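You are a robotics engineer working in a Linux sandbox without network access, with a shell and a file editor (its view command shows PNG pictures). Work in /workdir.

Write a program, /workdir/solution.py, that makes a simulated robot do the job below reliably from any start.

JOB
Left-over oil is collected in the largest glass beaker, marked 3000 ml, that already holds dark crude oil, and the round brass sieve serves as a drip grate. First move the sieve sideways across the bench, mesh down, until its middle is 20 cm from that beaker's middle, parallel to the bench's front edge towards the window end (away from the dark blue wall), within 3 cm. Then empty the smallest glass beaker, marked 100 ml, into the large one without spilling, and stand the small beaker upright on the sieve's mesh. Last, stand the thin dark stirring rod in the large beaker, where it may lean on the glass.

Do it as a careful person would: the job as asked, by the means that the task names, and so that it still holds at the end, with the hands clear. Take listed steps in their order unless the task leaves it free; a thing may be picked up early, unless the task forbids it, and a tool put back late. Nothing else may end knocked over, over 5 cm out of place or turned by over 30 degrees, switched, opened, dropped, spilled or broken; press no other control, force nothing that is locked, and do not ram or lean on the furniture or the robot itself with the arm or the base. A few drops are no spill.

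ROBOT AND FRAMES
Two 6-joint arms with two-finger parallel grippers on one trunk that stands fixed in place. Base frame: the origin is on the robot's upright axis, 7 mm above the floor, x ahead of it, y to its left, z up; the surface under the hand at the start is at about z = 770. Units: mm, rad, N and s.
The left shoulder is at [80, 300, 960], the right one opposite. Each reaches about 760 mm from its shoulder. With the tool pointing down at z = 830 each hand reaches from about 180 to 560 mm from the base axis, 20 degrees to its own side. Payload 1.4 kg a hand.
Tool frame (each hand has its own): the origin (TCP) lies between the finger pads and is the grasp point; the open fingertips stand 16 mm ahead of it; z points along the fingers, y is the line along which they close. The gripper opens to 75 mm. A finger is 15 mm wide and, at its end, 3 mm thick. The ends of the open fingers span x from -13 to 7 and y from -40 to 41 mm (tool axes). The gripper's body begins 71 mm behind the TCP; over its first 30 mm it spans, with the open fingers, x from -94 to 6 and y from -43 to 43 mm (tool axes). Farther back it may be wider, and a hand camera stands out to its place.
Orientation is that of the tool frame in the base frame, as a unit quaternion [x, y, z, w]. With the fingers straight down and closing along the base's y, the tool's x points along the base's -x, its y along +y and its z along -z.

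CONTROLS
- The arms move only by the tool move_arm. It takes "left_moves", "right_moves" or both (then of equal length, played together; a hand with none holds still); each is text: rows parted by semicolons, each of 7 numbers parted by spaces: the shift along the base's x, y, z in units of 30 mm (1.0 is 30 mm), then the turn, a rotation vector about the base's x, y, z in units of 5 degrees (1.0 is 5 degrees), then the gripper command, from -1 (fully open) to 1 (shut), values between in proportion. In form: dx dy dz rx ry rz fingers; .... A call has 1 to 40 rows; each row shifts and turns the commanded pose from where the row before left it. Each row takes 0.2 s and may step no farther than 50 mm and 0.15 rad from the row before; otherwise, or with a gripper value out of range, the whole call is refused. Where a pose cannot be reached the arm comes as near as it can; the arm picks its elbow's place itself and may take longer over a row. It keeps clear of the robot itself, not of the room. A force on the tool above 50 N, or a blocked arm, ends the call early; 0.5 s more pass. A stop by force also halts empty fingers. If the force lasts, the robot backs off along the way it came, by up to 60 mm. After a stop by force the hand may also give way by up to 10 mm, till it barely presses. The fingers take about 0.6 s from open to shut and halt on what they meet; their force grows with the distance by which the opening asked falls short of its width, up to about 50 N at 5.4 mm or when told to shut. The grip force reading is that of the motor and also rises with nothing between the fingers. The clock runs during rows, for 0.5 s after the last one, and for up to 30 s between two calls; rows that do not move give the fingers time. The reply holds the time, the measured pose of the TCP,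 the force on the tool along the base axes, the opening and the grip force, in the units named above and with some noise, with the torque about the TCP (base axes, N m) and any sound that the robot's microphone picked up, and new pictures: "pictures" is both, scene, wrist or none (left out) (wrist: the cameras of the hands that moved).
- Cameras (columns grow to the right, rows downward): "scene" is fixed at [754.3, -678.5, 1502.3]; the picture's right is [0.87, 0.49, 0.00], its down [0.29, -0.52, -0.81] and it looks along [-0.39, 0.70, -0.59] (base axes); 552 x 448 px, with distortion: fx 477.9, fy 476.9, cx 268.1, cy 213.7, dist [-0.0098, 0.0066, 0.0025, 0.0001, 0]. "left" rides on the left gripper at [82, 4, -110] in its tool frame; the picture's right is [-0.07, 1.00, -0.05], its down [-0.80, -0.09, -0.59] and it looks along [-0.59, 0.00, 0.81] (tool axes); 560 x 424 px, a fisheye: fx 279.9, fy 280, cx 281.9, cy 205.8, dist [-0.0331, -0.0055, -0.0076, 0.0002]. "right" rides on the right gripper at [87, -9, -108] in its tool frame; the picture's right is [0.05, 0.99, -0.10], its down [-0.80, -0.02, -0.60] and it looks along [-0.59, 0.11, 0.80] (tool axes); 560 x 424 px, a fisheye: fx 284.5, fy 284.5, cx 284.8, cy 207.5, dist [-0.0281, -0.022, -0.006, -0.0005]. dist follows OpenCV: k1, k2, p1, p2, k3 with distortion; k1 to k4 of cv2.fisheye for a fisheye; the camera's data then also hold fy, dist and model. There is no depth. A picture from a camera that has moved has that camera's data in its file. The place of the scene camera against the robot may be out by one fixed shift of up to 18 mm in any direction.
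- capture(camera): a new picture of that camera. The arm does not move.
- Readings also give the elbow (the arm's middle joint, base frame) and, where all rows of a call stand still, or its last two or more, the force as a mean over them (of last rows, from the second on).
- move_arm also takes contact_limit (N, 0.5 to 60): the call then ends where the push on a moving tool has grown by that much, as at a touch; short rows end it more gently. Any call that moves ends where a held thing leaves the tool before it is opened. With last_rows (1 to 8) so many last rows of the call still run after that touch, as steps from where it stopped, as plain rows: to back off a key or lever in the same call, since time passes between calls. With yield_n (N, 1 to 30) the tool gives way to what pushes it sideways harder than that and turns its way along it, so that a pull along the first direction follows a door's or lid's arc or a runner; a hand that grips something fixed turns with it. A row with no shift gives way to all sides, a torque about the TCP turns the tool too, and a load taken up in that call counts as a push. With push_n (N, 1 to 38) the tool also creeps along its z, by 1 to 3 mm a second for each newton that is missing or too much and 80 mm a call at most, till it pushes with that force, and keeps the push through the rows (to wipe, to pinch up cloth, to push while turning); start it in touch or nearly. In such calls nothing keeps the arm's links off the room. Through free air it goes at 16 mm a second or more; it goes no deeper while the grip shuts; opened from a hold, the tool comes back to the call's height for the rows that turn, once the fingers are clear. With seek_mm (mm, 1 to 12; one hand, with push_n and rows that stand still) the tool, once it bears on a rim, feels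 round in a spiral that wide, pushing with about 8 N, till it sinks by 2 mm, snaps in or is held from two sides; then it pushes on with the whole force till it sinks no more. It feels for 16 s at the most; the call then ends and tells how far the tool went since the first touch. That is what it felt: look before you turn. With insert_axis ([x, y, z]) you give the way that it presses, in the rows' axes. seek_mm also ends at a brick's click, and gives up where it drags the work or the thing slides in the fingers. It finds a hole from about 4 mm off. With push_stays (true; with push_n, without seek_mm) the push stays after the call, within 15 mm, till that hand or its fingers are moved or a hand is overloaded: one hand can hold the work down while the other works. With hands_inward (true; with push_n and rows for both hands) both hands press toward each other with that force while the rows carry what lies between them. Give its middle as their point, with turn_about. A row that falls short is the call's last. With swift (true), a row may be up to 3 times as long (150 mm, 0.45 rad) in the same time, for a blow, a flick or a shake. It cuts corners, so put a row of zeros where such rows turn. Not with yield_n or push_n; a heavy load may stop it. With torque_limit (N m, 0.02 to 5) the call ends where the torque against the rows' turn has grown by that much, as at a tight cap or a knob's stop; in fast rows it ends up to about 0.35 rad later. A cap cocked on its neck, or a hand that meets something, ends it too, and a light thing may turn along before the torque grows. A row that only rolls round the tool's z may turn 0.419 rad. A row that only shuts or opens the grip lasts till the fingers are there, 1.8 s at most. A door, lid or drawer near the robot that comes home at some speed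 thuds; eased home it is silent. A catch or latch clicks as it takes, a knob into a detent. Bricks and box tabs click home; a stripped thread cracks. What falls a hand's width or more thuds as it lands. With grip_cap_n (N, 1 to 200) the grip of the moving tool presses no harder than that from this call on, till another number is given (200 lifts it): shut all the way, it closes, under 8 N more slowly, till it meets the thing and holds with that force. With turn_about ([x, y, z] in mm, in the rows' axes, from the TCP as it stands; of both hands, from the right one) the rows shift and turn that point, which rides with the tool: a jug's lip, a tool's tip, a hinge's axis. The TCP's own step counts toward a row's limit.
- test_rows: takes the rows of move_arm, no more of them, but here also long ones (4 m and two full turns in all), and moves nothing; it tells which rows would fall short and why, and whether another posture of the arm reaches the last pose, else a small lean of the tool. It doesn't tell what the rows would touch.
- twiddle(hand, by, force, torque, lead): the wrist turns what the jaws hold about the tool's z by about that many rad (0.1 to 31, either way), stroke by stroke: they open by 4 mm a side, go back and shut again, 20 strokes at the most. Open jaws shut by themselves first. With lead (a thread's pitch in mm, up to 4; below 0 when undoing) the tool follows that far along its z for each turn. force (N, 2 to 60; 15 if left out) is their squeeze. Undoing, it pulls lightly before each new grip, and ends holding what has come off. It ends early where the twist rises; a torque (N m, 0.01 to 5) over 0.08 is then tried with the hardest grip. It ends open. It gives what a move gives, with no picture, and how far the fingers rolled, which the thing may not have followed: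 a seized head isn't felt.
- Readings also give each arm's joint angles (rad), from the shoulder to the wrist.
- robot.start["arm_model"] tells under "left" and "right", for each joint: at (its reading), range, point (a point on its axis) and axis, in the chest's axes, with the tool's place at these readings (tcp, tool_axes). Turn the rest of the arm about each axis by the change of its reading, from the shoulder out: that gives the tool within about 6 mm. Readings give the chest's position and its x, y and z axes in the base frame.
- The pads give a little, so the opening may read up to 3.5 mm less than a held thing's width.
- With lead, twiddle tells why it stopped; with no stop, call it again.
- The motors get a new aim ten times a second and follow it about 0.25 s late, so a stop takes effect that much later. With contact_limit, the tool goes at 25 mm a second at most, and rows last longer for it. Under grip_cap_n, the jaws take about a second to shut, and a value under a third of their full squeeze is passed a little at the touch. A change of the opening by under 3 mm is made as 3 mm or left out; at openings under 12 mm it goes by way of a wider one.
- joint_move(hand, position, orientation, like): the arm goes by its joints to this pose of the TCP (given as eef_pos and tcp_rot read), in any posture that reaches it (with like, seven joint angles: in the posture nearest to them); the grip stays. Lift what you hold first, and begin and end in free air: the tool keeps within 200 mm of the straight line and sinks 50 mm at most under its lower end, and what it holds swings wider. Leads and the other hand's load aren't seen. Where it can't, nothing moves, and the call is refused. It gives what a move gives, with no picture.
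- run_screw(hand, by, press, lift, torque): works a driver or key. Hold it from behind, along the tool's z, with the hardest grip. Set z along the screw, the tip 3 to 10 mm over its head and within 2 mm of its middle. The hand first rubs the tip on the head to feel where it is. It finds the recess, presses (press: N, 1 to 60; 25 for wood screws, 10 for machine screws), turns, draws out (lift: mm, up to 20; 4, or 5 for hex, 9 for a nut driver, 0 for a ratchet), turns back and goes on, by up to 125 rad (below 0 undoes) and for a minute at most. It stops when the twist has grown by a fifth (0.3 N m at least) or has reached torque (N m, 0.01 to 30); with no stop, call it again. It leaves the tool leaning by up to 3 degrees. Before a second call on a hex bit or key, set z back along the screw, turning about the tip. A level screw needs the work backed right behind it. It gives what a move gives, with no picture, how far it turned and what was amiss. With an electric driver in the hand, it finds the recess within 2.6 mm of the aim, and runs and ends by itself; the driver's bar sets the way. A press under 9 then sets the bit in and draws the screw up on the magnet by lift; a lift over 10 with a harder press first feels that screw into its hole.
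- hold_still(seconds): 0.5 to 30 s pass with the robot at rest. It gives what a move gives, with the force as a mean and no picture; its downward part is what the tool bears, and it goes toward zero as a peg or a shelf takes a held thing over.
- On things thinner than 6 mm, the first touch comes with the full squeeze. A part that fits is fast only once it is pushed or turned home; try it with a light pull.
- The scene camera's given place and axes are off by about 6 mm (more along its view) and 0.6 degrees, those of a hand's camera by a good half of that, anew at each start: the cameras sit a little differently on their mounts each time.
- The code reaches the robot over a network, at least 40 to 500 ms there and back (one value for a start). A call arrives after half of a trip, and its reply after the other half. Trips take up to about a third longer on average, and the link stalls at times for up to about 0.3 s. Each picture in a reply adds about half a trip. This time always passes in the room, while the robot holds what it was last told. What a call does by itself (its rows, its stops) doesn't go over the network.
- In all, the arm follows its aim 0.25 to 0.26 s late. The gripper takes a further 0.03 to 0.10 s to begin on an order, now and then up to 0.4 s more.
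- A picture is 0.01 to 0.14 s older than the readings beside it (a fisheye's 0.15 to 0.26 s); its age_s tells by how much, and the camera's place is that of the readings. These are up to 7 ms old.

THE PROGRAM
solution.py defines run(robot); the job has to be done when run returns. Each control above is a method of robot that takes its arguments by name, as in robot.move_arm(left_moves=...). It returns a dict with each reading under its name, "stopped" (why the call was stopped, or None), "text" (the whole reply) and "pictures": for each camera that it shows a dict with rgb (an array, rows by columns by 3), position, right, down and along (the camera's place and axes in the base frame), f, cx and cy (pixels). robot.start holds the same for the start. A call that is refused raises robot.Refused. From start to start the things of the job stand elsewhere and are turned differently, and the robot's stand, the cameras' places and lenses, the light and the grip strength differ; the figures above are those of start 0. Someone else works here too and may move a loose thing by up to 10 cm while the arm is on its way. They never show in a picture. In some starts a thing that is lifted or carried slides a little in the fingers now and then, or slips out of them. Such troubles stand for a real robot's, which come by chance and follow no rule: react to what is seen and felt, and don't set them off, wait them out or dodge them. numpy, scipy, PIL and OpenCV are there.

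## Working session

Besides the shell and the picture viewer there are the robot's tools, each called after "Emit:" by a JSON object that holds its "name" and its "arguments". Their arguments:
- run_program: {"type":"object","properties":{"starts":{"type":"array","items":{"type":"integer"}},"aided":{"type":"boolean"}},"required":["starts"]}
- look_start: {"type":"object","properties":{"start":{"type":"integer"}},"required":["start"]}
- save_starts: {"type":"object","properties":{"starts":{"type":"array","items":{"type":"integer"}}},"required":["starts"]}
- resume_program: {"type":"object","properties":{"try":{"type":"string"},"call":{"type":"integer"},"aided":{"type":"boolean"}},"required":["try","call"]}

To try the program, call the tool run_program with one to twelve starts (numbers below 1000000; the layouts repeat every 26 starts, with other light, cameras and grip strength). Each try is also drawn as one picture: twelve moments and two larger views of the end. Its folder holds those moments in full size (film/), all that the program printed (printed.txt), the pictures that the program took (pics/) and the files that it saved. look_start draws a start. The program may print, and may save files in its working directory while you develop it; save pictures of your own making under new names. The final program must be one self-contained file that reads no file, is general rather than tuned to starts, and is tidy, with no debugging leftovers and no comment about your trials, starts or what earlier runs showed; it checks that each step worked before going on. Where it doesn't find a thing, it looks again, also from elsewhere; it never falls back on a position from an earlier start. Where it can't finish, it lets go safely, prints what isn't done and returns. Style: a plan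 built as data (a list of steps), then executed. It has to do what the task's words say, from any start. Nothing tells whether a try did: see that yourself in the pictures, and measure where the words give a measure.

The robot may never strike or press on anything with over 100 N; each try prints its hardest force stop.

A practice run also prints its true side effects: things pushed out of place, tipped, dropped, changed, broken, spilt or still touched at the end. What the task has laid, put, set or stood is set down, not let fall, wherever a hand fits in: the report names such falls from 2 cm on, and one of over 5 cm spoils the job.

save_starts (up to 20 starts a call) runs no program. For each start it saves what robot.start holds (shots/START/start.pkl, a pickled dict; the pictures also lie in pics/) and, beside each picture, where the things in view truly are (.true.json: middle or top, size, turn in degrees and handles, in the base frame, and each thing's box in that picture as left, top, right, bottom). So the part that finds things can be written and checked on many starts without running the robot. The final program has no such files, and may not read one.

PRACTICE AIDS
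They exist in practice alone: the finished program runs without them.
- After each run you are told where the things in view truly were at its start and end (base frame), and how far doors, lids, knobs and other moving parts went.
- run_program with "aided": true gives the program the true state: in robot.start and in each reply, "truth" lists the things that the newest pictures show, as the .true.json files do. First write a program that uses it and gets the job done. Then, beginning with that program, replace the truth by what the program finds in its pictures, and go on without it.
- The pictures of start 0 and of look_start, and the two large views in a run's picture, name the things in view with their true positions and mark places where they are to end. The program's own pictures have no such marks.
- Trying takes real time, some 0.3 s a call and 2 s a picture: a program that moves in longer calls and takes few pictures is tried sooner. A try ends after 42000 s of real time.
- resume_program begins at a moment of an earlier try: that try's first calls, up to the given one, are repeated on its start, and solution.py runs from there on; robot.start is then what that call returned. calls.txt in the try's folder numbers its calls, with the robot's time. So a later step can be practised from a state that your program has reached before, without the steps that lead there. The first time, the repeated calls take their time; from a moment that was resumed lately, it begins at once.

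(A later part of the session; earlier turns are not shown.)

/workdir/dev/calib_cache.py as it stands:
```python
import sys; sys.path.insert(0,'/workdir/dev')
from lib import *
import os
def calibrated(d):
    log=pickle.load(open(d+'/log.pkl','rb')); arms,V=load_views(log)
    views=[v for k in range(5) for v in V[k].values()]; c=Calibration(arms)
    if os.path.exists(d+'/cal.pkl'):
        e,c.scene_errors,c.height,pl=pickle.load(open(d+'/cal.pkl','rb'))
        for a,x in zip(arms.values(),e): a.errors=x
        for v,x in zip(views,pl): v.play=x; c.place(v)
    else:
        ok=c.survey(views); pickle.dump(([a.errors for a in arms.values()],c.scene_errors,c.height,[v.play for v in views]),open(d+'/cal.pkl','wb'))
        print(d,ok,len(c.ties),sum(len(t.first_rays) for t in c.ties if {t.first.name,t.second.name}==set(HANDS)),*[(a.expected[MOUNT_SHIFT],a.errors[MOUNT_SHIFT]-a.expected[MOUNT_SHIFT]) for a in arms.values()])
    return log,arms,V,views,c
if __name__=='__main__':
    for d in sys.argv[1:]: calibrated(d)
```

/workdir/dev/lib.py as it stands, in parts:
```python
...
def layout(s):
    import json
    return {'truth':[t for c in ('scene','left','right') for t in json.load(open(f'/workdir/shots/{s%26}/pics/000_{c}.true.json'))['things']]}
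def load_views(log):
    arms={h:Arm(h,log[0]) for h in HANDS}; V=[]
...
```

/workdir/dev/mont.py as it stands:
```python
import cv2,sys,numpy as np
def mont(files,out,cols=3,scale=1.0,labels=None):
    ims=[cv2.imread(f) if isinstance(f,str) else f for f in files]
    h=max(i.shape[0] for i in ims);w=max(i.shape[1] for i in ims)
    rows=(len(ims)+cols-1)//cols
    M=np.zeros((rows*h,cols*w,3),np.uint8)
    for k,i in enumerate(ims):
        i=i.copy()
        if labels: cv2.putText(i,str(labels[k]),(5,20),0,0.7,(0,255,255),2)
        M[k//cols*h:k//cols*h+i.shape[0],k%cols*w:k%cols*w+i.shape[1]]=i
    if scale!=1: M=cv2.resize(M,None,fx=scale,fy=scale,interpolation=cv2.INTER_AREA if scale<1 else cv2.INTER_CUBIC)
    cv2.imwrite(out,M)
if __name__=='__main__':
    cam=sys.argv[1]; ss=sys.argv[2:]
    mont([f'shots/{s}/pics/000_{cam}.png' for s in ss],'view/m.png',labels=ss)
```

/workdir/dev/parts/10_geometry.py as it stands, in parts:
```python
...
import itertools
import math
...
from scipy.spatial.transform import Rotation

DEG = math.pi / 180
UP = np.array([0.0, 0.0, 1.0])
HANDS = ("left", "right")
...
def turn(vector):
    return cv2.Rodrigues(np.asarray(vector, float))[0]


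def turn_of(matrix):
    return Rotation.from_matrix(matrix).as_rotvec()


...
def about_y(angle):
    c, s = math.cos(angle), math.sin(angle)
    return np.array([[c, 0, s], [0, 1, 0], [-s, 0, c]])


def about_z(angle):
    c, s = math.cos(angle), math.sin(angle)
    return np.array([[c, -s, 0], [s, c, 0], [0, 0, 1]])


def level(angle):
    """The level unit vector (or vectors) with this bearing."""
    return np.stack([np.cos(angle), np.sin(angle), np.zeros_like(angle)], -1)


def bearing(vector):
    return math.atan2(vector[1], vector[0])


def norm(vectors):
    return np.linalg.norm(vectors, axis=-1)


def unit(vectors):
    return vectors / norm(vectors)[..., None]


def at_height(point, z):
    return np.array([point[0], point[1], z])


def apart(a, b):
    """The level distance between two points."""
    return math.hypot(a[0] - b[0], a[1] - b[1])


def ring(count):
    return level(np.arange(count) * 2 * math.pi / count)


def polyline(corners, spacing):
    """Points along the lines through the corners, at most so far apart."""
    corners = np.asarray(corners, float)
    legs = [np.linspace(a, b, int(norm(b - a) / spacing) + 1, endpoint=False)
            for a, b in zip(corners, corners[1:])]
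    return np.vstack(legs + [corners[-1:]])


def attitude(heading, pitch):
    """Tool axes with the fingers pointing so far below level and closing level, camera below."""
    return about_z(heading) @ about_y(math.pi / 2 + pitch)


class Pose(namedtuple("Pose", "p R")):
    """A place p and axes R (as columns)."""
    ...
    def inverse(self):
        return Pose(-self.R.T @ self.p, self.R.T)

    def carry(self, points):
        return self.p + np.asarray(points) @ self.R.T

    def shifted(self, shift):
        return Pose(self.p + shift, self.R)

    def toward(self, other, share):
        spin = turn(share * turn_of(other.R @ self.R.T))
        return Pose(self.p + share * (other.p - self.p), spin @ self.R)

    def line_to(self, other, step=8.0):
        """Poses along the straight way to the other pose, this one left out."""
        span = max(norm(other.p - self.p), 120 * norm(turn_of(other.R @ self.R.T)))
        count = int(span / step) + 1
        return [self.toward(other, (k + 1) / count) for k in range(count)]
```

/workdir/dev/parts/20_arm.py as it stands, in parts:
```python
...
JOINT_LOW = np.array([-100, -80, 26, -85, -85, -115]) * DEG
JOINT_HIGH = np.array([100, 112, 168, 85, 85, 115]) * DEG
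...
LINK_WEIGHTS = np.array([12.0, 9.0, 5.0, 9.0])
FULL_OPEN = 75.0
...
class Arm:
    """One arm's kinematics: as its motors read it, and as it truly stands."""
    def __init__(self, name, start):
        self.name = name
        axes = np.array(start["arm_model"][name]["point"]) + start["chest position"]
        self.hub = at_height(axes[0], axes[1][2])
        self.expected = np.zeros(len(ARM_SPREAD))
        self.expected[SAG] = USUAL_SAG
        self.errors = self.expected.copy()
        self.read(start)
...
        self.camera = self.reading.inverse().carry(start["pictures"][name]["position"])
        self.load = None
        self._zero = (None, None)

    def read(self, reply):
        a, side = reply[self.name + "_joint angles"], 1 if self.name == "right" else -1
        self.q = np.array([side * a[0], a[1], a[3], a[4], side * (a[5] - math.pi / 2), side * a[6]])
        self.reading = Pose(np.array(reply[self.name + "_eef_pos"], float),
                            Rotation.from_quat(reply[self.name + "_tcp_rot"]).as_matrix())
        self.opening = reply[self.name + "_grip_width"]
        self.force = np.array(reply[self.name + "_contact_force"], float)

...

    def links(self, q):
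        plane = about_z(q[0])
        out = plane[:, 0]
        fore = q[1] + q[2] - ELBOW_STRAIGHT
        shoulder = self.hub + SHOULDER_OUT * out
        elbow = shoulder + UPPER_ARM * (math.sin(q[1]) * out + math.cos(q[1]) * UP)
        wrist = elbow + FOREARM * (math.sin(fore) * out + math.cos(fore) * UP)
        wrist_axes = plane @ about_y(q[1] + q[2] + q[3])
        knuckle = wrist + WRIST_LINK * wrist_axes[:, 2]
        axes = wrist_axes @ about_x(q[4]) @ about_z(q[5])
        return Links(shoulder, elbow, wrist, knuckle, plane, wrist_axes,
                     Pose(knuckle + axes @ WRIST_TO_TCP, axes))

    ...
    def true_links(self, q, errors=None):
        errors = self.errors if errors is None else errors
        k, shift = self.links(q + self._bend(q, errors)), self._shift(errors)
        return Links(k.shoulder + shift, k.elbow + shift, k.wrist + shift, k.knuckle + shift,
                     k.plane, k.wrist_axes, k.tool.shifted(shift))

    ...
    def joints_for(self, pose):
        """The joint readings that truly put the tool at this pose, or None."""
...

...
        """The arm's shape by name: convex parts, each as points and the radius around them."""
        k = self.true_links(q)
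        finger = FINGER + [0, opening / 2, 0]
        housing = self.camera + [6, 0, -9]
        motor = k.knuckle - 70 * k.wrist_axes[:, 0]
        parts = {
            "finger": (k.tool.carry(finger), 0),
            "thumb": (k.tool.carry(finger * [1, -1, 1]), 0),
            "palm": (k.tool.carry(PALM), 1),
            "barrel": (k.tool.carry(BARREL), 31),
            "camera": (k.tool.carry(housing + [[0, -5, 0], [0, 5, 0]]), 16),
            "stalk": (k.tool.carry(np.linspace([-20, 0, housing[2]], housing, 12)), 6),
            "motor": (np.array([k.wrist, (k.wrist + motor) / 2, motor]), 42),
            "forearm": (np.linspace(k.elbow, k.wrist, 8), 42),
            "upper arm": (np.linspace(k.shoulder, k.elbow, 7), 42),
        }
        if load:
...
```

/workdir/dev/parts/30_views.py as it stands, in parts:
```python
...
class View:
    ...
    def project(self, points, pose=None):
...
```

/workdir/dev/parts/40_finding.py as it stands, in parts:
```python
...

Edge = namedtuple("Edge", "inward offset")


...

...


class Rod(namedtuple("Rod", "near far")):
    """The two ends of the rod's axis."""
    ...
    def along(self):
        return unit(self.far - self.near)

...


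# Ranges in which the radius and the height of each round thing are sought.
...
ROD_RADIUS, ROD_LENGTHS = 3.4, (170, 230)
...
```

```bash
cd /workdir
python3 - <<'E'
p='/workdir/dev/parts/40_finding.py'; s=open(p).read()
s=s.replace('''Round = namedtuple("Round", "top radius")
Edge = namedtuple("Edge", "inward offset")

''','''Edge = namedtuple("Edge", "inward offset")


class Round(namedtuple("Round", "top radius")):
    """An open round thing, by the middle and the radius of its rim."""

    def gaps(self, points):
        offsets = points - self.top
        return np.hypot(norm(offsets[:, :2]) - self.radius, np.maximum(offsets[:, 2], 0))

''')
s=s.replace('''        return unit(self.far - self.near)

''','''        return unit(self.far - self.near)

    def gaps(self, points):
        offsets, along = points - self.near, self.along
        return norm(offsets - np.outer(np.clip(offsets @ along, 0, self.length), along)) - ROD_RADIUS

''',1)
open(p,'w').write(s)
p='/workdir/dev/parts/20_arm.py'; s=open(p).read()
s=s.replace('''LINK_WEIGHTS =''','''USUAL_LAG = np.array([0.22, 0.5, 0.42, 0.6, 0.28, 0.3]) * DEG
LINK_WEIGHTS =''',1)
s=s.replace('''        self.home = self.q
        self.aim = self.reading
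        self.aimed_opening = self.opening
''','''        self.home = self.goal = self.q
        self.aim, self.aimed_opening = self.reading, self.opening
        self.lag, self.lead = USUAL_LAG.copy(), np.zeros(6)
''')
s=s.replace('''    def links(self, q):''','''    def posture(self, degrees):
        """Joint readings that are given for the right arm, mirrored for the left."""
        return np.array(degrees) * DEG * (1 if self.name == "right" else [-1, 1, 1, 1, -1, -1])

    def links(self, q):''',1)
s=s.replace('''    def parts(self, q, opening):''','''    def parts(self, q, opening, load=None):''')
s=s.replace('''        return {
            "finger"''','''        parts = {
            "finger"''')
s=s.replace('''7), 42),
        }
''','''7), 42),
        }
        if load:
            parts["load"] = ((k.tool @ load.hold.inverse()).carry(load.shape), 0)
        return parts
''')
open(p,'w').write(s)
E
cat > dev/parts/50_room.py <<'E'
# ---------------------------------------------------------------------------- keeping clear

PLATFORM_FRONT, PLATFORM_TOP = 135.0, 895.0
NIMBLE_PARTS = ("finger", "thumb", "load")
NIMBLE_MARGIN, BULKY_MARGIN, TRAVEL_MARGIN = 4.0, 9.0, 22.0
REST = (15, -35, 110, 72, 0, 0)

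# A thing in the hand: the tool's pose and the thing's outline, in axes that stand on its foot.
Load = namedtuple("Load", "name hold shape")


class Room:
    """What is known of the bench and the things on it, and ways that keep clear of them."""

    def __init__(self, arms, bench, edge, things):
        self.arms, self.bench, self.edge, self.things = arms, bench, edge, things
        self._idle = {}

    def changed(self, **things):
        """The room as it would be with some things elsewhere, or (None) taken away."""
        things = {name: thing for name, thing in {**self.things, **things}.items() if thing}
        return Room(self.arms, self.bench, self.edge, things)

    def _idle_arm(self, arm):
        """The other arm, as balls."""
        other = next(a for a in self.arms.values() if a is not arm)
        key = other.q.tobytes()
        if key not in self._idle:
            self._idle[key] = np.vstack([np.c_[points, np.full(len(points), max(radius, 25))][::1 + len(points) // 5]
                                         for points, radius in other.parts(other.q, other.opening).values()])
        return self._idle[key]

    def clearance(self, arm, q, opening, load=None, touching=()):
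        """The least room to spare around the arm; fingers and load may touch the things named."""
        parts = arm.parts(q, opening, load)
        points = np.vstack([part[0] for part in parts.values()])
        counts = [len(part[0]) for part in parts.values()]
        nimble = np.repeat([name in NIMBLE_PARTS for name in parts], counts)
        needed = np.repeat([part[1] for part in parts.values()], counts) + np.where(nimble, NIMBLE_MARGIN, BULKY_MARGIN)
        balls = self._idle_arm(arm)
        gaps = {name: thing.gaps(points) for name, thing in self.things.items() if not (load and load.name == name)}
        gaps["bench"] = np.maximum(points[:, 2] - self.bench, self.edge.offset - points @ self.edge.inward)
        gaps["platform"] = np.maximum(points[:, 2] - PLATFORM_TOP, points[:, 0] - PLATFORM_FRONT)
        gaps["arm"] = (cdist(points, balls[:, :3]) - balls[:, 3]).min(1)
        return min((gap - needed)[~nimble if name in touching else slice(None)].min() for name, gap in gaps.items())

    def trace(self, arm, poses, opening, load=None, touching=()):
        """The postures that take the tool through these poses, or None where it cannot pass."""
        way = []
        for pose in reversed(poses):
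            q = arm.joints_for(pose)
            if q is None or self.clearance(arm, q, opening, load, touching) < 0:
                return None
            way.append(q)
        return way[::-1]

    def route(self, arm, start, goal, opening, load=None, most_tilt=math.pi):
        """A roomy way between two postures, by detours upward and inward where needed, or None."""
        def detours(q):
            tool = arm.true_links(q).tool
            found = [arm.joints_for(tool.shifted(rise * UP - back * level(q[0])))
                     for rise in (0, 70, 150, 240) for back in (0, 80, 170) if rise or back]
            return [tuple(q) for q in found + [arm.posture(REST)] if q is not None]

        ends = [(arm.links(q).tool.p, self.clearance(arm, q, opening, load)) for q in (start, goal)]

        def roomy(q):
            tool = arm.links(q).tool
            if load and (arm.true_links(q).tool.R @ load.hold.R.T)[2, 2] < math.cos(most_tilt):
                return False
            margin = min([TRAVEL_MARGIN] + [spare - 2 + 0.15 * norm(tool.p - p) for p, spare in ends])
            return self.clearance(arm, q, opening, load) >= margin

        @functools.lru_cache(None)
        def passable(a, b):
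            way = polyline([a, b], 0.03)
            return all(map(roomy, way[::-4])) and all(map(roomy, way))

        first, last = detours(start), detours(goal)
        vias = [()] + [(q,) for q in first + last] + list(itertools.product(first, last))
        routes = [(tuple(start), *via, tuple(goal)) for via in vias]
        for corners in sorted(routes, key=lambda corners: norm(np.diff(corners, axis=0)).sum()):
            if all(passable(a, b) for a, b in zip(corners, corners[1:])):
                return list(polyline(corners, 0.03))
        return None


E
sed -i 's/^import itertools/import functools\nimport itertools/; s/^from scipy.spatial.transform import Rotation/from scipy.spatial.distance import cdist\nfrom scipy.spatial.transform import Rotation/' dev/parts/10_geometry.py
cat >> dev/lib.py <<'E'
def true_room(s):
    st=pickle.load(open(f'/workdir/shots/{s%26}/start.pkl','rb')); arms={h:Arm(h,st) for h in HANDS}
    for a in arms.values(): a.q=a.goal=a.posture(REST); a.opening=0
    T=things(layout(s)); z=T['sieve']['foot_top_z'][0]; th={}
    for n in ('sieve','large','small'): th[n]=Round(np.array([*T[n]['centre'][:2],T[n]['foot_top_z'][1]],float),T[n]['size'][1]/2)
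    k=T['rod']; u=level((k['yaw']+90)*DEG); c=at_height(k['centre'],z+ROD_RADIUS); th['rod']=Rod(c-u*k['size'][2]/2,c+u*k['size'][2]/2)
    return Room(arms,z,Edge(u,th['rod'].near@u+28),th)
E
cat > dev/t1.py <<'E'
from lib import *
room=true_room(19); a=room.arms['right']
t=time.time()
for i in range(200): room.clearance(a,a.q,75)
print('clear ms',(time.time()-t)*5, room.clearance(a,a.q,75))
p=a.true_links(a.q).tool; t=time.time()
for i in range(200): a.joints_for(p)
print('ik ms',(time.time()-t)*5)
# max reach of the lip for a pour end pose
for z in (1020,1075):
 for pitch in (25,35,45):
  for phi in (45,60,75):
    s=''
    for tilt in (0,50,80,95,105,115,125):
        hold=Pose(np.array([0,0,48.]),attitude(0,pitch*DEG)); lip=25*level(phi*DEG)+70*UP; best=(0,0); lo=999
        for beta in range(-30,150,10):
            R=about_z(beta*DEG)@about_y(tilt*DEG)@about_z(-phi*DEG)
            rs=[r for r in range(420,800,10) if a.joints_for(Pose(a.hub*[1,1,0]+[r,0,z+max(0,60*math.cos(tilt*DEG))]-R@lip,R)@hold) is not None]
            if rs: best=max(best,(max(rs),beta)); lo=min(lo,min(rs))
        s+=f' t{tilt}:{lo}-{best[0]}@{best[1]}'
    print(z,pitch,phi,s)
E
cd dev; OMP_NUM_THREADS=1 python3 t1.py
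```

```text
clear ms 0.31858086585998535 15.85374971771705
ik ms 0.05917668342590332
1020 25 45  t0:420-690@40 t50:420-570@100 t80:420-630@130 t95:420-670@120 t105:420-680@110 t115:420-670@100 t125:420-650@90
1020 25 60  t0:420-680@60 t50:420-630@90 t80:420-680@130 t95:420-720@130 t105:420-720@110 t115:420-690@90 t125:420-630@70
1020 25 75  t0:420-680@70 t50:420-670@110 t80:420-720@130 t95:420-740@140 t105:420-750@140 t115:420-640@70 t125:999-0@0
1020 35 45  t0:420-640@50 t50:420-550@110 t80:420-640@130 t95:420-680@120 t105:420-680@110 t115:420-630@90 t125:420-600@80
1020 35 60  t0:420-640@60 t50:420-600@120 t80:420-680@140 t95:420-720@130 t105:420-710@110 t115:420-640@80 t125:999-0@0
1020 35 75  t0:420-630@80 t50:420-650@120 t80:420-720@140 t95:420-750@140 t105:420-760@140 t115:999-0@0 t125:999-0@0
1020 45 45  t0:420-590@50 t50:420-540@130 t80:420-650@130 t95:420-680@120 t105:420-670@110 t115:420-620@90 t125:999-0@0
1020 45 60  t0:420-590@60 t50:420-590@120 t80:420-690@140 t95:420-730@140 t105:420-700@110 t115:420-420@80 t125:999-0@0
1020 45 75  t0:420-580@80 t50:420-630@130 t80:420-720@140 t95:420-750@140 t105:420-750@140 t115:999-0@0 t125:999-0@0
1075 25 45  t0:420-660@40 t50:420-530@90 t80:420-590@130 t95:420-640@120 t105:420-650@110 t115:420-640@100 t125:420-630@90
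1075 25 60  t0:420-650@60 t50:420-590@100 t80:420-650@130 t95:420-690@130 t105:420-700@110 t115:420-670@90 t125:420-610@70
1075 25 75  t0:420-640@80 t50:420-640@110 t80:420-700@130 t95:420-730@130 t105:420-740@140 t115:420-640@70 t125:999-0@0
1075 35 45  t0:420-600@50 t50:420-500@110 t80:420-610@130 t95:420-650@120 t105:420-650@110 t115:420-620@100 t125:420-580@80
1075 35 60  t0:420-600@60 t50:420-560@120 t80:420-660@140 t95:420-700@130 t105:420-690@110 t115:420-620@80 t125:999-0@0
1075 35 75  t0:420-590@80 t50:420-610@120 t80:420-700@130 t95:420-730@140 t105:420-740@140 t115:999-0@0 t125:999-0@0
1075 45 45  t0:420-550@40 t50:420-490@140 t80:420-620@130 t95:420-650@120 t105:420-650@110 t115:420-600@90 t125:999-0@0
1075 45 60  t0:420-540@60 t50:420-540@140 t80:420-670@140 t95:420-710@140 t105:420-680@110 t115:420-420@80 t125:999-0@0
1075 45 75  t0:420-540@70 t50:420-590@130 t80:420-700@140 t95:420-730@140 t105:420-740@140 t115:999-0@0 t125:999-0@0
```

```bash
cd /workdir && cat > dev/parts/60_planning.py <<'E'
# ---------------------------------------------------------------------------- planning grasps

SIEVE_DISTANCE = 200.0
OPENINGS = {"sieve": 34.0, "small": FULL_OPEN, "rod": 28.0}
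LIFTS = {"sieve": 16.0, "small": 30.0, "rod": 30.0}
ROD_RELEASE = 20.0

# pose: the thing's axes; back: the shift from the grasp to where the approach begins.
Grasp = namedtuple("Grasp", "cost arm load pose back touching")
Taking = namedtuple("Taking", "grasp approach lift")
Placing = namedtuple("Placing", "way opening back")


def cylinder(radius, height):
    circle = radius * ring(int(radius))
    return np.vstack([circle + z * UP for z in np.linspace(0, height, int(height / 12) + 1)])


def sieve_grasps(room, arm):
    """Pinches of the sieve's wall, to the left or right of its middle."""
    top, radius = room.things["sieve"]
    height, ahead = top[2] - room.bench, bearing(top - arm.hub)
    shape = cylinder(radius, height)
    for side, pitch, skew in itertools.product((1, -1), (60, 50, 42, 35, 30), range(-45, 46, 15)):
        hold = Pose(np.array([0, side * radius, height - 15]), attitude(0, pitch * DEG))
        pose = Pose(at_height(top, room.bench), about_z(ahead + skew * DEG))
        cost = abs(pitch - 55) + abs(skew - 15 * side) / 3 + (20 if arm.name == "right" else 0) - 5 * side
        yield Grasp(cost, arm, Load("sieve", hold, shape), pose, 55 * UP - 25 * pose.R[:, 0], ())


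def beaker_grasps(room, arm):
    """Grasps around the small beaker from above and behind, near the fingertips, clear of its lip."""
    top, radius = room.things["small"]
    height, ahead = top[2] - room.bench, bearing(top - arm.hub)
    shape = cylinder(radius, height)
    styles = ((35, 27, 5), (31, 23, 6), (28, 20, 7), (25, 16, 8), (45, 27, 5), (22, 14, 8), (20, 14, 15), (19, 13, 21))
    for (rank, (pitch, depth, short)), skew in itertools.product(enumerate(styles), range(-48, 49, 12)):
        axes = attitude(0, pitch * DEG)
        hold = Pose((height - depth) * UP - short * axes[:, 2], axes)
        pose = Pose(at_height(top, room.bench), about_z(ahead + skew * DEG))
        yield Grasp(10 * rank + abs(skew), arm, Load("small", hold, shape), pose, 45 * UP - 60 * pose.R[:, 0], ())


def rod_grasps(room, arm):
    """Grasps of an end of the rod that juts out over the edge, else pinches from above."""
    rod = room.things["rod"]
    shape = polyline([(0, 0, 0), (0, 0, rod.length)], 5)
    for foot, head in (rod[::-1], rod):
        along = unit(head - foot)
        aside = np.cross(UP, along)

        def grasp(cost, dive, pitch, inset, short, touching):
            inward = math.cos(dive * DEG) * aside - math.sin(dive * DEG) * UP
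            axes = attitude(0, pitch * DEG)
            hold = Pose((rod.length - inset) * UP - short * axes[:, 2], axes)
            pose = Pose(foot, np.array([inward, np.cross(along, inward), along]).T)
            return Grasp(cost, arm, Load("rod", hold, shape), pose, -55 * inward, touching)

        for dive, pitch, inset in itertools.product(range(15, 166, 15), (25, 15, 35), (16, 12, 8)):
            yield grasp(abs(dive - 90) / 5 + abs(pitch - 25) + 3 * (16 - inset), dive, pitch, inset, 3, ())
        yield grasp(100, 90, 0, rod.length / 2, 13.5, ("bench",))


GRASPS = {"sieve": sieve_grasps, "small": beaker_grasps, "rod": rod_grasps}


def plan_taking(room, name, uses):
    """The best grasp of a thing, by either hand, from which all of these uses can be planned."""
    grasps = [grasp for arm in room.arms.values() if not arm.load for grasp in GRASPS[name](room, arm)]
    hopeless = set()
    for grasp in sorted(grasps, key=lambda grasp: grasp.cost):
        arm, load, rise = grasp.arm, grasp.load, LIFTS[name] * UP
        kind = (arm, load.hold.p.tobytes())
        if kind in hopeless:
            continue
        tool = grasp.pose @ load.hold
        approach = room.trace(arm, through(tool.shifted(grasp.back), tool), OPENINGS[name], None, grasp.touching)
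        lift = approach and room.trace(arm, through(tool, tool.shifted(rise)), OPENINGS[name], load, ("bench",))
        if lift and all(use(room, arm, load, grasp.pose.shifted(rise)) for use in uses):
            return Taking(grasp, approach, lift)
        if lift and name != "sieve":
            hopeless.add(kind)
    return None


# ---------------------------------------------------------------------------- planning what follows

def placing(room, arm, load, poses, opening, back):
    """A way that takes the load through these poses and lets the opened hand back out, or None."""
    tool = poses[-1] @ load.hold
    leaving = room.trace(arm, through(tool.shifted(back), tool), opening, load._replace(shape=load.shape[:0]), ("bench",))
    way = leaving and room.trace(arm, [pose @ load.hold for pose in through(*poses)], opening, load, ("bench",))
    return way and Placing(way, opening, back)


def first(plans):
    return next(filter(None, plans), None)


def sieve_goal(room):
    return at_height(room.things["large"].top, room.bench) + SIEVE_DISTANCE * np.cross(UP, room.edge.inward)


def plan_sieve_move(room, arm, load, start):
    """Low over the bench on an arc around the large beaker."""
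    centre, goal = at_height(room.things["large"].top, start.p[2]), sieve_goal(room)
    ahead = bearing(goal - arm.hub)

    def plan(short, twist):
        end = goal - short * level(ahead)
        sweep = math.remainder(bearing(end - centre) - bearing(start.p - centre), 2 * math.pi)
        shares = np.linspace(0, 1, 9)
        radii = apart(start.p, centre) * (1 - shares) + apart(end, centre) * shares
        places = centre + radii[:, None] * level(bearing(start.p - centre) + sweep * shares)
        headings = bearing(start.R[:, 0]) + (ahead - bearing(start.p - arm.hub) + twist * DEG) * shares
        poses = [Pose(place, about_z(heading)) for place, heading in zip(places, headings)]
        return placing(room, arm, load, poses + [Pose(end, poses[-1].R)], OPENINGS["sieve"],
                       55 * UP - 45 * level(headings[-1]))

    return first(itertools.starmap(plan, itertools.product((0, 5, 10), (0, -15, 15, -30, 30))))


def plan_pour(room, arm, load, start):
    """Tilting the small beaker sideways about its lip, which stays low over the large one's mouth."""
    large, radius, height = room.things["large"], load.shape[0, 0], load.shape[-1, 2]
    ahead = bearing(large.top - arm.hub)

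    def plan(short, most, slant, side, swing):
        lip = radius * level(side * slant * DEG) + height * UP
        spot = large.top - short * level(ahead) - 15 * level(ahead + side * math.pi / 2)

        def lowest(tilt):
            facing = ahead + side * (slant + swing * math.sin(min(tilt, 90) * DEG)) * DEG
            axes = about_z(facing) @ about_y(tilt * DEG) @ about_z(-side * slant * DEG)
            poses = (Pose(spot + rise * UP - axes @ lip, axes) for rise in range(20, 60 if tilt > 80 else 100, 6))
            return first(room.trace(arm, [pose.shifted(-10 * UP) @ load.hold], 2 * radius, load) and pose for pose in poses)

        poses = list(itertools.takewhile(bool, map(lowest, np.linspace(most, 0, 8))))[::-1]
        if len(poses) < 8:
            return None
        entry = Pose(at_height(poses[0].p - 2 * short * level(ahead), large.top[2] + 30), poses[0].R)
        return room.trace(arm, [pose @ load.hold for pose in through(entry, *poses[1:])], 2 * radius, load)

    styles = ((0, 115, 65), (15, 112, 65), (15, 108, 75), (28, 108, 75), (28, 104, 85), (40, 104, 85))
    return first(plan(*style, side, swing) for style in styles for side in (1, -1) for swing in (20, 0, 40, -20))


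def standing(room, arm, load, spot):
    """Standing the small beaker upright on a spot."""
    def plan(skew):
        pose = Pose(spot, about_z(bearing(spot - arm.hub) + skew * DEG))
        return placing(room, arm, load, [pose.shifted(65 * UP - 12 * pose.R[:, 0]), pose], FULL_OPEN,
                       55 * UP - 60 * pose.R[:, 0])

    return first(map(plan, (0, -12, 12, -24, 24, -36, 36)))


def plan_on_mesh(room, arm, load, start):
    middle = at_height(room.things["sieve"].top, room.bench + FLOOR_HEIGHT)
    return first(standing(room, arm, load, middle - short * level(bearing(middle - arm.hub))) for short in (0, 12, 24))


def plan_between_hands(room, arm, load, start):
    """Standing the small beaker on the bench where both hands reach it well."""
    inward, offset = room.edge
    spots = [at_height((offset + depth) * inward + aside * np.cross(UP, inward), room.bench)
             for depth in (75, 105, 135) for aside in range(-500, 501, 25)]
    spots = [spot for spot in spots
             if all(thing.gaps(spot[None])[0] > 85 for name, thing in room.things.items() if name != "small")]
    spots.sort(key=lambda spot: max(abs(apart(spot, other.hub) - 450) for other in room.arms.values()))
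    return first(standing(room, arm, load, spot) for spot in spots[:15])


def plan_rod_in_beaker(room, arm, load, start):
    """Lowering the rod onto the large beaker's floor, with its head leaning close to the glass."""
    (top, radius), length = room.things["large"], load.shape[-1, 2]

    def plan(gap, wall, skew, slant):
        heading, lean = bearing(top - arm.hub) + skew * DEG, 14 * DEG
        outward = level(heading + wall * DEG)
        foot = at_height(top, room.bench + FLOOR_HEIGHT) + (radius - gap - length * math.sin(lean)) * outward
        entry = Pose(at_height(foot, top[2] + 30), about_z(heading) @ about_y(-slant * DEG))
        final = Pose(foot, turn(lean * np.cross(UP, outward)) @ about_z(heading))
        return placing(room, arm, load, [entry, final], ROD_RELEASE, 50 * UP - 35 * level(heading))

    if load.hold.p[2] < 0.8 * length:
        return None
    return first(itertools.starmap(plan, itertools.product(
        (26, 36, 48), (90, -90, 60, -60, 120, -120, 150, -150), (0, 20, -20), (20, 35))))


def plan_rod_over_edge(room, arm, load, start):
    """Laying the rod square to the front edge, with one end jutting out to be grasped."""
    (inward, offset), length = room.edge, load.shape[-1, 2]
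    aside = np.cross(UP, inward)
    here = start.carry([0, 0, length / 2]) @ aside

    def plan(shift, sense):
        along = sense * math.copysign(1, start.R[:, 2] @ inward) * inward
        middle = at_height((offset + length / 2 - 36) * inward + (here + shift) * aside, room.bench + ROD_RADIUS)
        pose = Pose(middle - length / 2 * along, np.array([-UP, np.cross(UP, along), along]).T)
        return placing(room, arm, load, [pose.shifted(30 * UP), pose], OPENINGS["rod"], 55 * UP)

    return first(itertools.starmap(plan, itertools.product((0, 30, -30, 60, -60, 100, -100), (1, -1))))


E
python3 - <<'E'
p='/workdir/dev/parts/10_geometry.py'; s=open(p).read()
a=s.index('    def line_to(')
s=s[:a].rstrip()+'''


def through(*corners):
    """Close poses along the straight ways from each of these poses to the next."""
    poses = [corners[0]]
    for a, b in zip(corners, corners[1:]):
        count = int(max(norm(b.p - a.p), 120 * norm(turn_of(b.R @ a.R.T))) / 8) + 1
        poses += [a.toward(b, (k + 1) / count) for k in range(count)]
    return poses


'''
open(p,'w').write(s)
E
sed -i 's/first, last = detours(start), detours(goal)/early, late = detours(start), detours(goal)/; s/for q in first + last\] + list(itertools.product(first, last))/for q in early + late] + list(itertools.product(early, late))/' dev/parts/50_room.py
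cat > dev/test_plan.py <<'E'
from lib import *
np.set_printoptions(precision=0)
def desc(t):
    if not t: return 'NONE'
    g=t.grasp; return f"{g.arm.name[0]} c{g.cost:.0f} p{math.asin(-g.load.hold.R[2,2])/DEG:.0f} q{t.approach[-1]/DEG}"
for s in map(int,sys.argv[1:]):
    room=true_room(s); out=f'{s}:'; t0=time.time()
    t=plan_taking(room,'sieve',[plan_sieve_move]); out+=' SV '+desc(t)
    if t:
        g=t.grasp; p=plan_sieve_move(room,g.arm,g.load,g.pose.shifted(16*UP)); end=(g.arm.true_links(p.way[-1]).tool@g.load.hold.inverse()).p; out+=f' off{apart(end,sieve_goal(room)):.0f}'
        out+=' R' if room.route(g.arm,g.arm.q,t.approach[0],34) else ' noroute'
    else: end=sieve_goal(room)
    room.things['sieve']=Round(at_height(end,room.things['sieve'].top[2]),room.things['sieve'].radius)
    out+=f' t{time.time()-t0:.0f}'; t0=time.time()
    for uses in ([plan_pour,plan_on_mesh],[plan_pour],[plan_between_hands]):
        t=plan_taking(room,'small',uses)
        if t: break
    out+=f' | SM {len(uses)}{uses[0].__name__[5:9]} '+desc(t)
    if t:
        g=t.grasp; w=plan_pour(room,g.arm,g.load,None)
        if w: out+=f' end{w[-1]/DEG}'+(' R' if room.route(g.arm,t.lift[-1],w[0],50,g.load,8*DEG) else ' noroute')
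        if len(uses)==1:
            p=plan_between_hands(room,g.arm,g.load,None); end=(g.arm.true_links(p.way[-1]).tool@g.load.hold.inverse()).p
            room.things['small']=Round(at_height(end,room.things['small'].top[2]),room.things['small'].radius)
            out+=f' relay{end[:2]} '+desc(plan_taking(room,'small',[plan_on_mesh]+([] if w else [plan_pour])))
    room.things['small']=Round(at_height(room.things['sieve'].top,room.things['small'].top[2]+6),room.things['small'].radius)
    out+=f' t{time.time()-t0:.0f}'; t0=time.time()
    t=plan_taking(room,'rod',[plan_rod_in_beaker]); out+=' | ROD '+desc(t)
    if t:
        g=t.grasp; p=plan_rod_in_beaker(room,g.arm,g.load,None); out+=f' dive{math.asin(-g.pose.R[2,0])/DEG:.0f} end{p.way[-1]/DEG}'
        out+=(' R' if room.route(g.arm,g.arm.q,t.approach[0],28) else ' noroute')+(' R' if room.route(g.arm,t.lift[-1],p.way[0],7,g.load) else ' noroute')
    print(' '.join((out+f' t{time.time()-t0:.0f}').replace('.','').split()))
E
cd dev; export OMP_NUM_THREADS=1 OPENBLAS_NUM_THREADS=1; echo 0 2 7 10 13 15 16 18 24 17| xargs -P2 -n5 python3 test_plan.py
```

```text
0: SV l c0 p60 q[-42 40 96 14 -4 -7] off0 noroute t0 | SM 2pour r c0 p35 q[ -3 17 149 -42 -0 -0] end[ 32 34 85 22 82 -71] noroute t0 | ROD NONE t0
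2: SV l c0 p60 q[-40 34 91 24 -4 -6] off0 noroute t0 | SM 2pour r c0 p35 q[ -4 6 142 -24 -0 -0] end[ 32 33 71 34 82 -73] noroute t0 | ROD NONE t0
7: SV l c0 p60 q[-17 42 88 20 -4 -7] off0 noroute t0 | SM 1pour r c30 p25 q[ 14 50 88 -24 0 0] end[ 32 47 81 -40 16 -105] noroute relay[522 14] l c0 p35 q[-32 36 108 -21 -0 -0] t2 | ROD NONE t1
10: SV l c0 p60 q[-12 39 92 18 -4 -7] off0 noroute t0 | SM 1betw NONE t0 | ROD NONE t1
13: SV l c0 p60 q[-27 33 97 19 -4 -6] off0 noroute t0 | SM 2pour r c0 p35 q[ 8 29 115 -20 0 0] end[ 37 44 73 -24 67 -110] noroute t0 | ROD l c27 p25 q[-70 47 87 22 -18 111] dive75 end[-33 56 35 30 -10 -21] noroute noroute t1
15: SV l c8 p42 q[-26 45 93 -6 -7 -6] off0 noroute t0 | SM 1pour r c0 p35 q[ 5 41 102 -18 0 0] end[ 24 43 88 -47 27 -106] noroute relay[534 -12] l c0 p35 q[-33 41 101 -18 -0 -0] t1 | ROD NONE t1
16: SV l c0 p50 q[-30 42 92 5 -6 -7] off0 noroute t0 | SM 2pour r c0 p35 q[ 2 35 111 -22 0 0] end[ 30 50 67 -25 66 -110] noroute t0 | ROD NONE t1
18: SV l c0 p60 q[-27 20 119 11 -3 -5] off0 noroute t0 | SM 2pour r c0 p35 q[ 14 24 123 -23 0 0] end[ 44 38 84 -29 68 -110] noroute t0 | ROD l c24 p25 q[-76 55 71 50 -25 99] dive90 end[-27 37 70 15 11 -8] noroute noroute t0
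24: SV l c15 p35 q[-28 48 90 -14 -8 -6] off5 noroute t0 | SM 1pour r c10 p31 q[ 1 46 92 -18 0 0] end[ 21 43 88 -45 23 -106] noroute relay[556 2] l c0 p35 q[-31 43 97 -15 -0 -0] t2 | ROD NONE t0
17: SV l c0 p60 q[-34 25 113 11 -3 -5] off0 noroute t0 | SM 2pour l c0 p35 q[-55 67 47 10 -0 -0] end[ -35 29 100 -39 18 -113] noroute t0 | ROD NONE t0
```

```bash
cd /workdir && sed -i 's/"upper arm": (np.linspace(k.shoulder, k.elbow, 7), 42)/"upper arm": (np.linspace(k.shoulder, k.elbow, 7)[1:], 42)/' dev/parts/20_arm.py && cat >> dev/lib.py <<'E'
def why(room,arm,q,opening,load=None):
    out=[]
    for n,(pts,r) in arm.parts(q,opening,load).items():
        if not len(pts): continue
        g={k:t.gaps(pts) for k,t in room.things.items() if not (load and load.name==k)}
        g['bench']=np.maximum(pts[:,2]-room.bench,room.edge.offset-pts@room.edge.inward); g['plat']=np.maximum(pts[:,2]-PLATFORM_TOP,pts[:,0]-PLATFORM_FRONT)
        b=room._idle_arm(arm); g['arm']=(cdist(pts,b[:,:3])-b[:,3]).min(1)
        out+=[(round(v.min()-r),n,k) for k,v in g.items()]
    return sorted(out)[:2]
E
cat > dev/t1.py <<'E'
from lib import *
import lib
np.set_printoptions(precision=0)
lo,hi=JOINT_LOW.copy(),JOINT_HIGH.copy(); JOINT_LOW[3:]=-4; JOINT_HIGH[3:]=4
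for s in map(int,sys.argv[1:]):
    room=true_room(s); del room.things['small']; room.things['sieve']=Round(at_height(sieve_goal(room),room.things['sieve'].top[2]),73)
    for arm in room.arms.values():
        G=list(rod_grasps(room,arm))[:99]
        for k,g in enumerate(G):
            if k%9 or k//9 in (4,6): continue
            tool=g.pose@g.load.hold; q=arm.joints_for(tool)
            if q is None or ((q<lo-.3)|(q>hi+.3)).any(): continue
            print(s,arm.name,15+15*(k//9),q/DEG,'ok' if ((q>lo)&(q<hi)).all() else 'LIM',why(room,arm,q,28))
E
cd dev; python3 t1.py 0 19 7 24 | sed 's/\.//g;s/  */ /g'
```

```text
0 left 15 [-75 67 107 -71 -5 95] ok [(-35, 'forearm', 'plat'), (-29, 'motor', 'plat')]
0 left 30 [-76 59 106 -48 -8 100] ok [(-31, 'forearm', 'plat'), (-28, 'motor', 'plat')]
0 left 45 [-77 55 99 -24 -11 104] ok [(-20, 'forearm', 'plat'), (-20, 'motor', 'plat')]
0 left 60 [-78 56 86 2 -15 106] ok [(-13, 'barrel', 'plat'), (-6, 'motor', 'plat')]
0 right 15 [ 61 62 123 65 47 -98] ok [(-6, 'barrel', 'plat'), (1, 'motor', 'plat')]
0 right 30 [ 60 48 135 47 45 -107] ok [(-7, 'barrel', 'plat'), (1, 'thumb', 'bench')]
0 right 45 [ 57 35 146 30 42 -115] LIM [(-10, 'barrel', 'plat'), (1, 'thumb', 'bench')]
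0 right 60 [ 53 21 158 13 37 -124] LIM [(-13, 'barrel', 'plat'), (1, 'thumb', 'bench')]
19 left 15 [-69 56 127 -80 -4 95] ok [(-16, 'forearm', 'plat'), (-13, 'motor', 'plat')]
19 left 30 [-70 46 126 -55 -7 100] ok [(-10, 'forearm', 'plat'), (-10, 'motor', 'plat')]
19 left 45 [-71 41 119 -30 -11 104] ok [(1, 'thumb', 'bench'), (7, 'finger', 'bench')]
19 left 60 [-72 41 107 -4 -15 106] ok [(1, 'thumb', 'bench'), (2, 'finger', 'bench')]
19 left 90 [-74 55 70 47 -24 107] ok [(1, 'finger', 'bench'), (1, 'thumb', 'bench')]
19 right 15 [ 64 60 106 83 50 -100] ok [(1, 'thumb', 'bench'), (9, 'camera', 'bench')]
19 right 30 [ 63 47 117 65 47 -109] ok [(1, 'thumb', 'bench'), (9, 'finger', 'bench')]
19 right 45 [ 61 34 128 48 43 -118] LIM [(1, 'thumb', 'bench'), (7, 'finger', 'bench')]
19 right 60 [ 58 21 139 31 37 -125] LIM [(1, 'thumb', 'bench'), (2, 'finger', 'bench')]
7 left 15 [-48 62 116 -75 9 99] ok [(1, 'thumb', 'bench'), (11, 'finger', 'rod')]
7 left 30 [-49 53 115 -52 5 106] ok [(1, 'thumb', 'bench'), (9, 'finger', 'bench')]
7 left 45 [-51 48 109 -28 -1 112] ok [(1, 'thumb', 'bench'), (7, 'finger', 'bench')]
7 left 60 [-53 48 98 -5 -8 116] LIM [(1, 'thumb', 'bench'), (2, 'finger', 'bench')]
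7 left 90 [-57 62 61 45 -22 119] LIM [(1, 'finger', 'bench'), (1, 'thumb', 'bench')]
7 right 15 [ 49 72 73 84 69 -122] LIM [(1, 'thumb', 'bench'), (5, 'camera', 'bench')]
7 right 165 [ 9 56 139 -78 -59 -120] LIM [(1, 'finger', 'bench'), (11, 'finger', 'rod')]
24 left 15 [-52 68 94 -59 17 101] ok [(1, 'thumb', 'bench'), (11, 'finger', 'rod')]
24 left 30 [-53 61 93 -37 12 110] ok [(1, 'thumb', 'bench'), (9, 'finger', 'bench')]
24 left 45 [-54 59 86 -15 6 118] LIM [(1, 'thumb', 'bench'), (7, 'finger', 'bench')]
24 left 60 [-56 61 73 8 -3 123] LIM [(1, 'thumb', 'bench'), (2, 'finger', 'bench')]
24 right 15 [ 39 68 84 80 68 -119] LIM [(1, 'thumb', 'bench'), (6, 'camera', 'bench')]
24 right 165 [ -6 55 146 -82 -62 -123] LIM [(1, 'finger', 'bench'), (11, 'finger', 'rod')]
```

```bash
cd /workdir && export OMP_NUM_THREADS=1 OPENBLAS_NUM_THREADS=1 && cat > dev/t2.py <<'E'
from calib_cache import *
from mont import mont
ims=[]
for d in ['26','2','17','12']:
    log,arms,V,views,c=calibrated('/workdir/runs/007_start'+d)
    v=V[0]['scene']; k=1.5; im=cv2.resize((255*(v.rgb/255)**0.55).astype(np.uint8)[...,::-1].copy(),None,fx=k,fy=k,interpolation=cv2.INTER_CUBIC)
    for z,col in ((893,(0,255,0)),(853,(0,0,255))):
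        for p in v.project(polyline([(-100,-400,z),(135,-400,z),(135,400,z),(-100,400,z)],25)): cv2.circle(im,tuple(((p+.5)*k).astype(int).tolist()),1,col,-1)
    ims.append(im[:640,:640])
mont(ims,'/workdir/view/m.png',2,1,None)
E
cd dev && python3 t2.py
```

```text
(no output)
```

View /workdir/view/m.png

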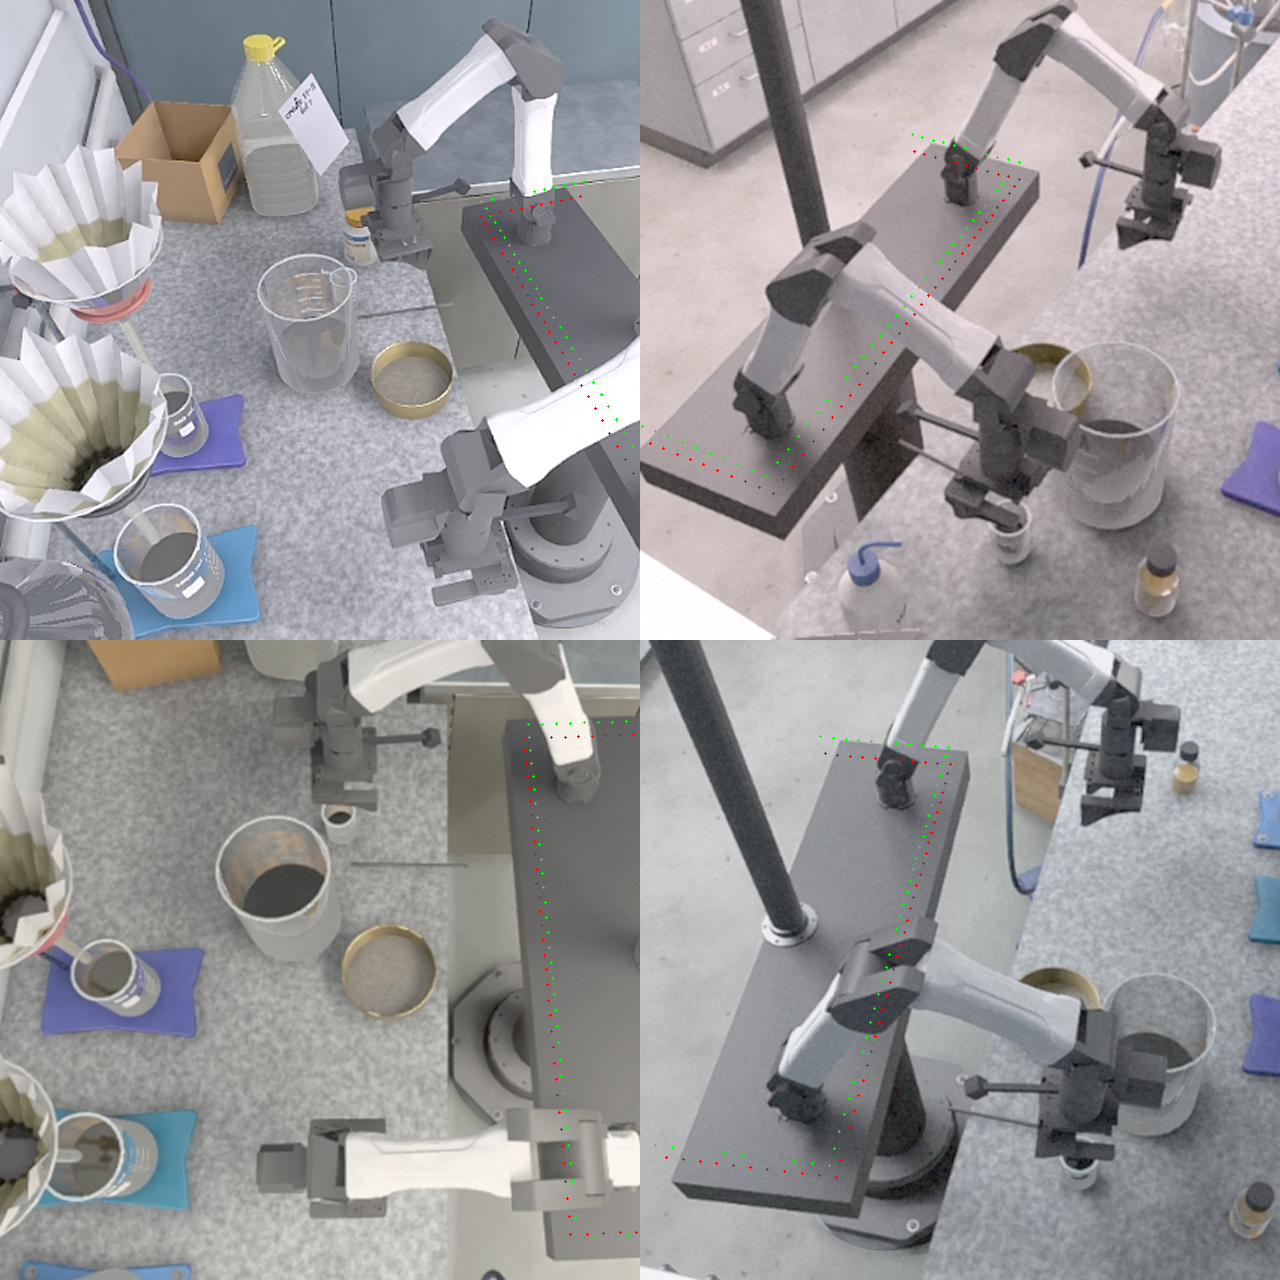

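```bash
cd /workdir && export OMP_NUM_THREADS=1 OPENBLAS_NUM_THREADS=1 && cat > dev/t2.py <<'E'
from calib_cache import *
from scipy.optimize import least_squares
obs={'2':[(-1,0,141,510),(1,0,399,171),(-1,1,143,538),(1,1,398,197)],'12':[(-1,0,212,563),(1,0,329,111),(-1,1,217,576)],'26':[(-1,0,462,208)],'17':[(-1,0,506,80),(1,0,553,618)]}
vs={d:calibrated('/workdir/runs/007_start'+d)[2][0]['scene'] for d in obs}
f=lambda x: np.concatenate([vs[d].project(np.array([[x[0],s*x[1],x[2]-b*x[3]]]))[0]-(np.array([u,v])/1.5-.5) for d in obs for s,b,u,v in obs[d]])
r=least_squares(f,[160,430,890,40]); print(r.x,r.fun)
E
cd dev && python3 t2.py
cat > t3.py <<'E'
from lib import *
np.set_printoptions(precision=0)
for s in (19,24):
    room=true_room(s); del room.things['small']; room.things['sieve']=Round(at_height(sieve_goal(room),room.things['sieve'].top[2]),73)
    for arm in room.arms.values():
        g=list(rod_grasps(room,arm))[10]; load=g.load; tool=g.pose@load.hold
        print(s,arm.name,bool(room.trace(arm,through(tool.shifted(g.back),tool),28)),bool(room.trace(arm,through(tool,tool.shifted(30*UP)),28,load,('bench',))))
        (top,radius),length=room.things['large'],load.shape[-1,2]
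        for wall in (90,-90,150):
            heading,lean=bearing(top-arm.hub),14*DEG; outward=level(heading+wall*DEG)
            foot = at_height(top, room.bench + FLOOR_HEIGHT) + (radius - 30 - length * math.sin(lean)) * outward
            for P in (Pose(foot, turn(lean * np.cross(UP, outward)) @ about_z(heading)),Pose(at_height(foot, top[2] + 30), about_z(heading) @ about_y(-35 * DEG))):
                q=arm.joints_for(P@load.hold); print('  ',wall,None if q is None else (q/DEG,why(room,arm,q,20,load)))
E
python3 t3.py | sed 's/\.//g;s/  */ /g'
```

```text
[164.3 429.8 861.4  59.6] [-3.   2.6  0.5  0.5  1.7 -0.2  1.2 -0.5 -0.7 -2.5 -0.2  0.3  1.5 -0.7  0.5 -0.4  0.5  0.5  0.2  0.7]
19 left False False
 90 (array([-27, 38, 73, 3, 13, -9]), [(0, 'finger', 'large'), (6, 'load', 'bench')])
 90 (array([-36, 1, 109, -31, -0, 0]), [(69, 'upper arm', 'plat'), (81, 'load', 'large')])
 -90 (array([-44, 38, 73, 3, -13, 9]), [(0, 'thumb', 'large'), (6, 'load', 'bench')])
 -90 (array([-35, 1, 109, -31, -0, 0]), [(69, 'upper arm', 'plat'), (81, 'load', 'large')])
 150 (array([-31, 26, 102, -27, 7, -6]), [(0, 'finger', 'large'), (0, 'thumb', 'large')])
 150 (array([-36, 1, 109, -31, -0, 0]), [(69, 'upper arm', 'plat'), (81, 'load', 'large')])
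19 right True True
 90 (array([34, 24, 96, -5, 15, -9]), [(0, 'finger', 'large'), (6, 'load', 'bench')])
 90 (array([ 24, -14, 122, -30, 0, -0]), [(68, 'upper arm', 'plat'), (81, 'load', 'large')])
 -90 (array([ 15, 23, 96, -5, -14, 9]), [(0, 'thumb', 'large'), (6, 'load', 'bench')])
 -90 (array([ 25, -14, 122, -30, 0, -0]), [(68, 'upper arm', 'plat'), (81, 'load', 'large')])
 150 (array([ 30, 13, 120, -32, 7, -5]), [(0, 'finger', 'large'), (0, 'thumb', 'large')])
 150 (array([ 24, -14, 122, -30, 0, -0]), [(68, 'upper arm', 'plat'), (81, 'load', 'large')])
24 left True True
 90 None
 90 (array([-33, 40, 63, -24, -0, 0]), [(58, 'upper arm', 'plat'), (79, 'load', 'large')])
 -90 None
 -90 (array([-33, 40, 63, -24, 0, -0]), [(58, 'upper arm', 'plat'), (79, 'load', 'large')])
 150 None
 150 (array([-33, 40, 63, -24, -0, 0]), [(58, 'upper arm', 'plat'), (80, 'load', 'large')])
24 right False False
 90 (array([ 21, 54, 51, 9, 13, -10]), [(0, 'finger', 'large'), (6, 'load', 'bench')])
 90 (array([ 14, 14, 101, -36, -0, 0]), [(67, 'upper arm', 'plat'), (79, 'load', 'large')])
 -90 (array([ 7, 54, 51, 9, -12, 10]), [(0, 'thumb', 'large'), (6, 'load', 'bench')])
 -90 (array([ 14, 14, 101, -36, 0, -0]), [(67, 'upper arm', 'plat'), (79, 'load', 'large')])
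 150 (array([ 18, 39, 87, -25, 6, -6]), [(0, 'finger', 'large'), (0, 'thumb', 'large')])
 150 (array([ 14, 14, 101, -36, -0, 0]), [(67, 'upper arm', 'plat'), (80, 'load', 'large')])
```

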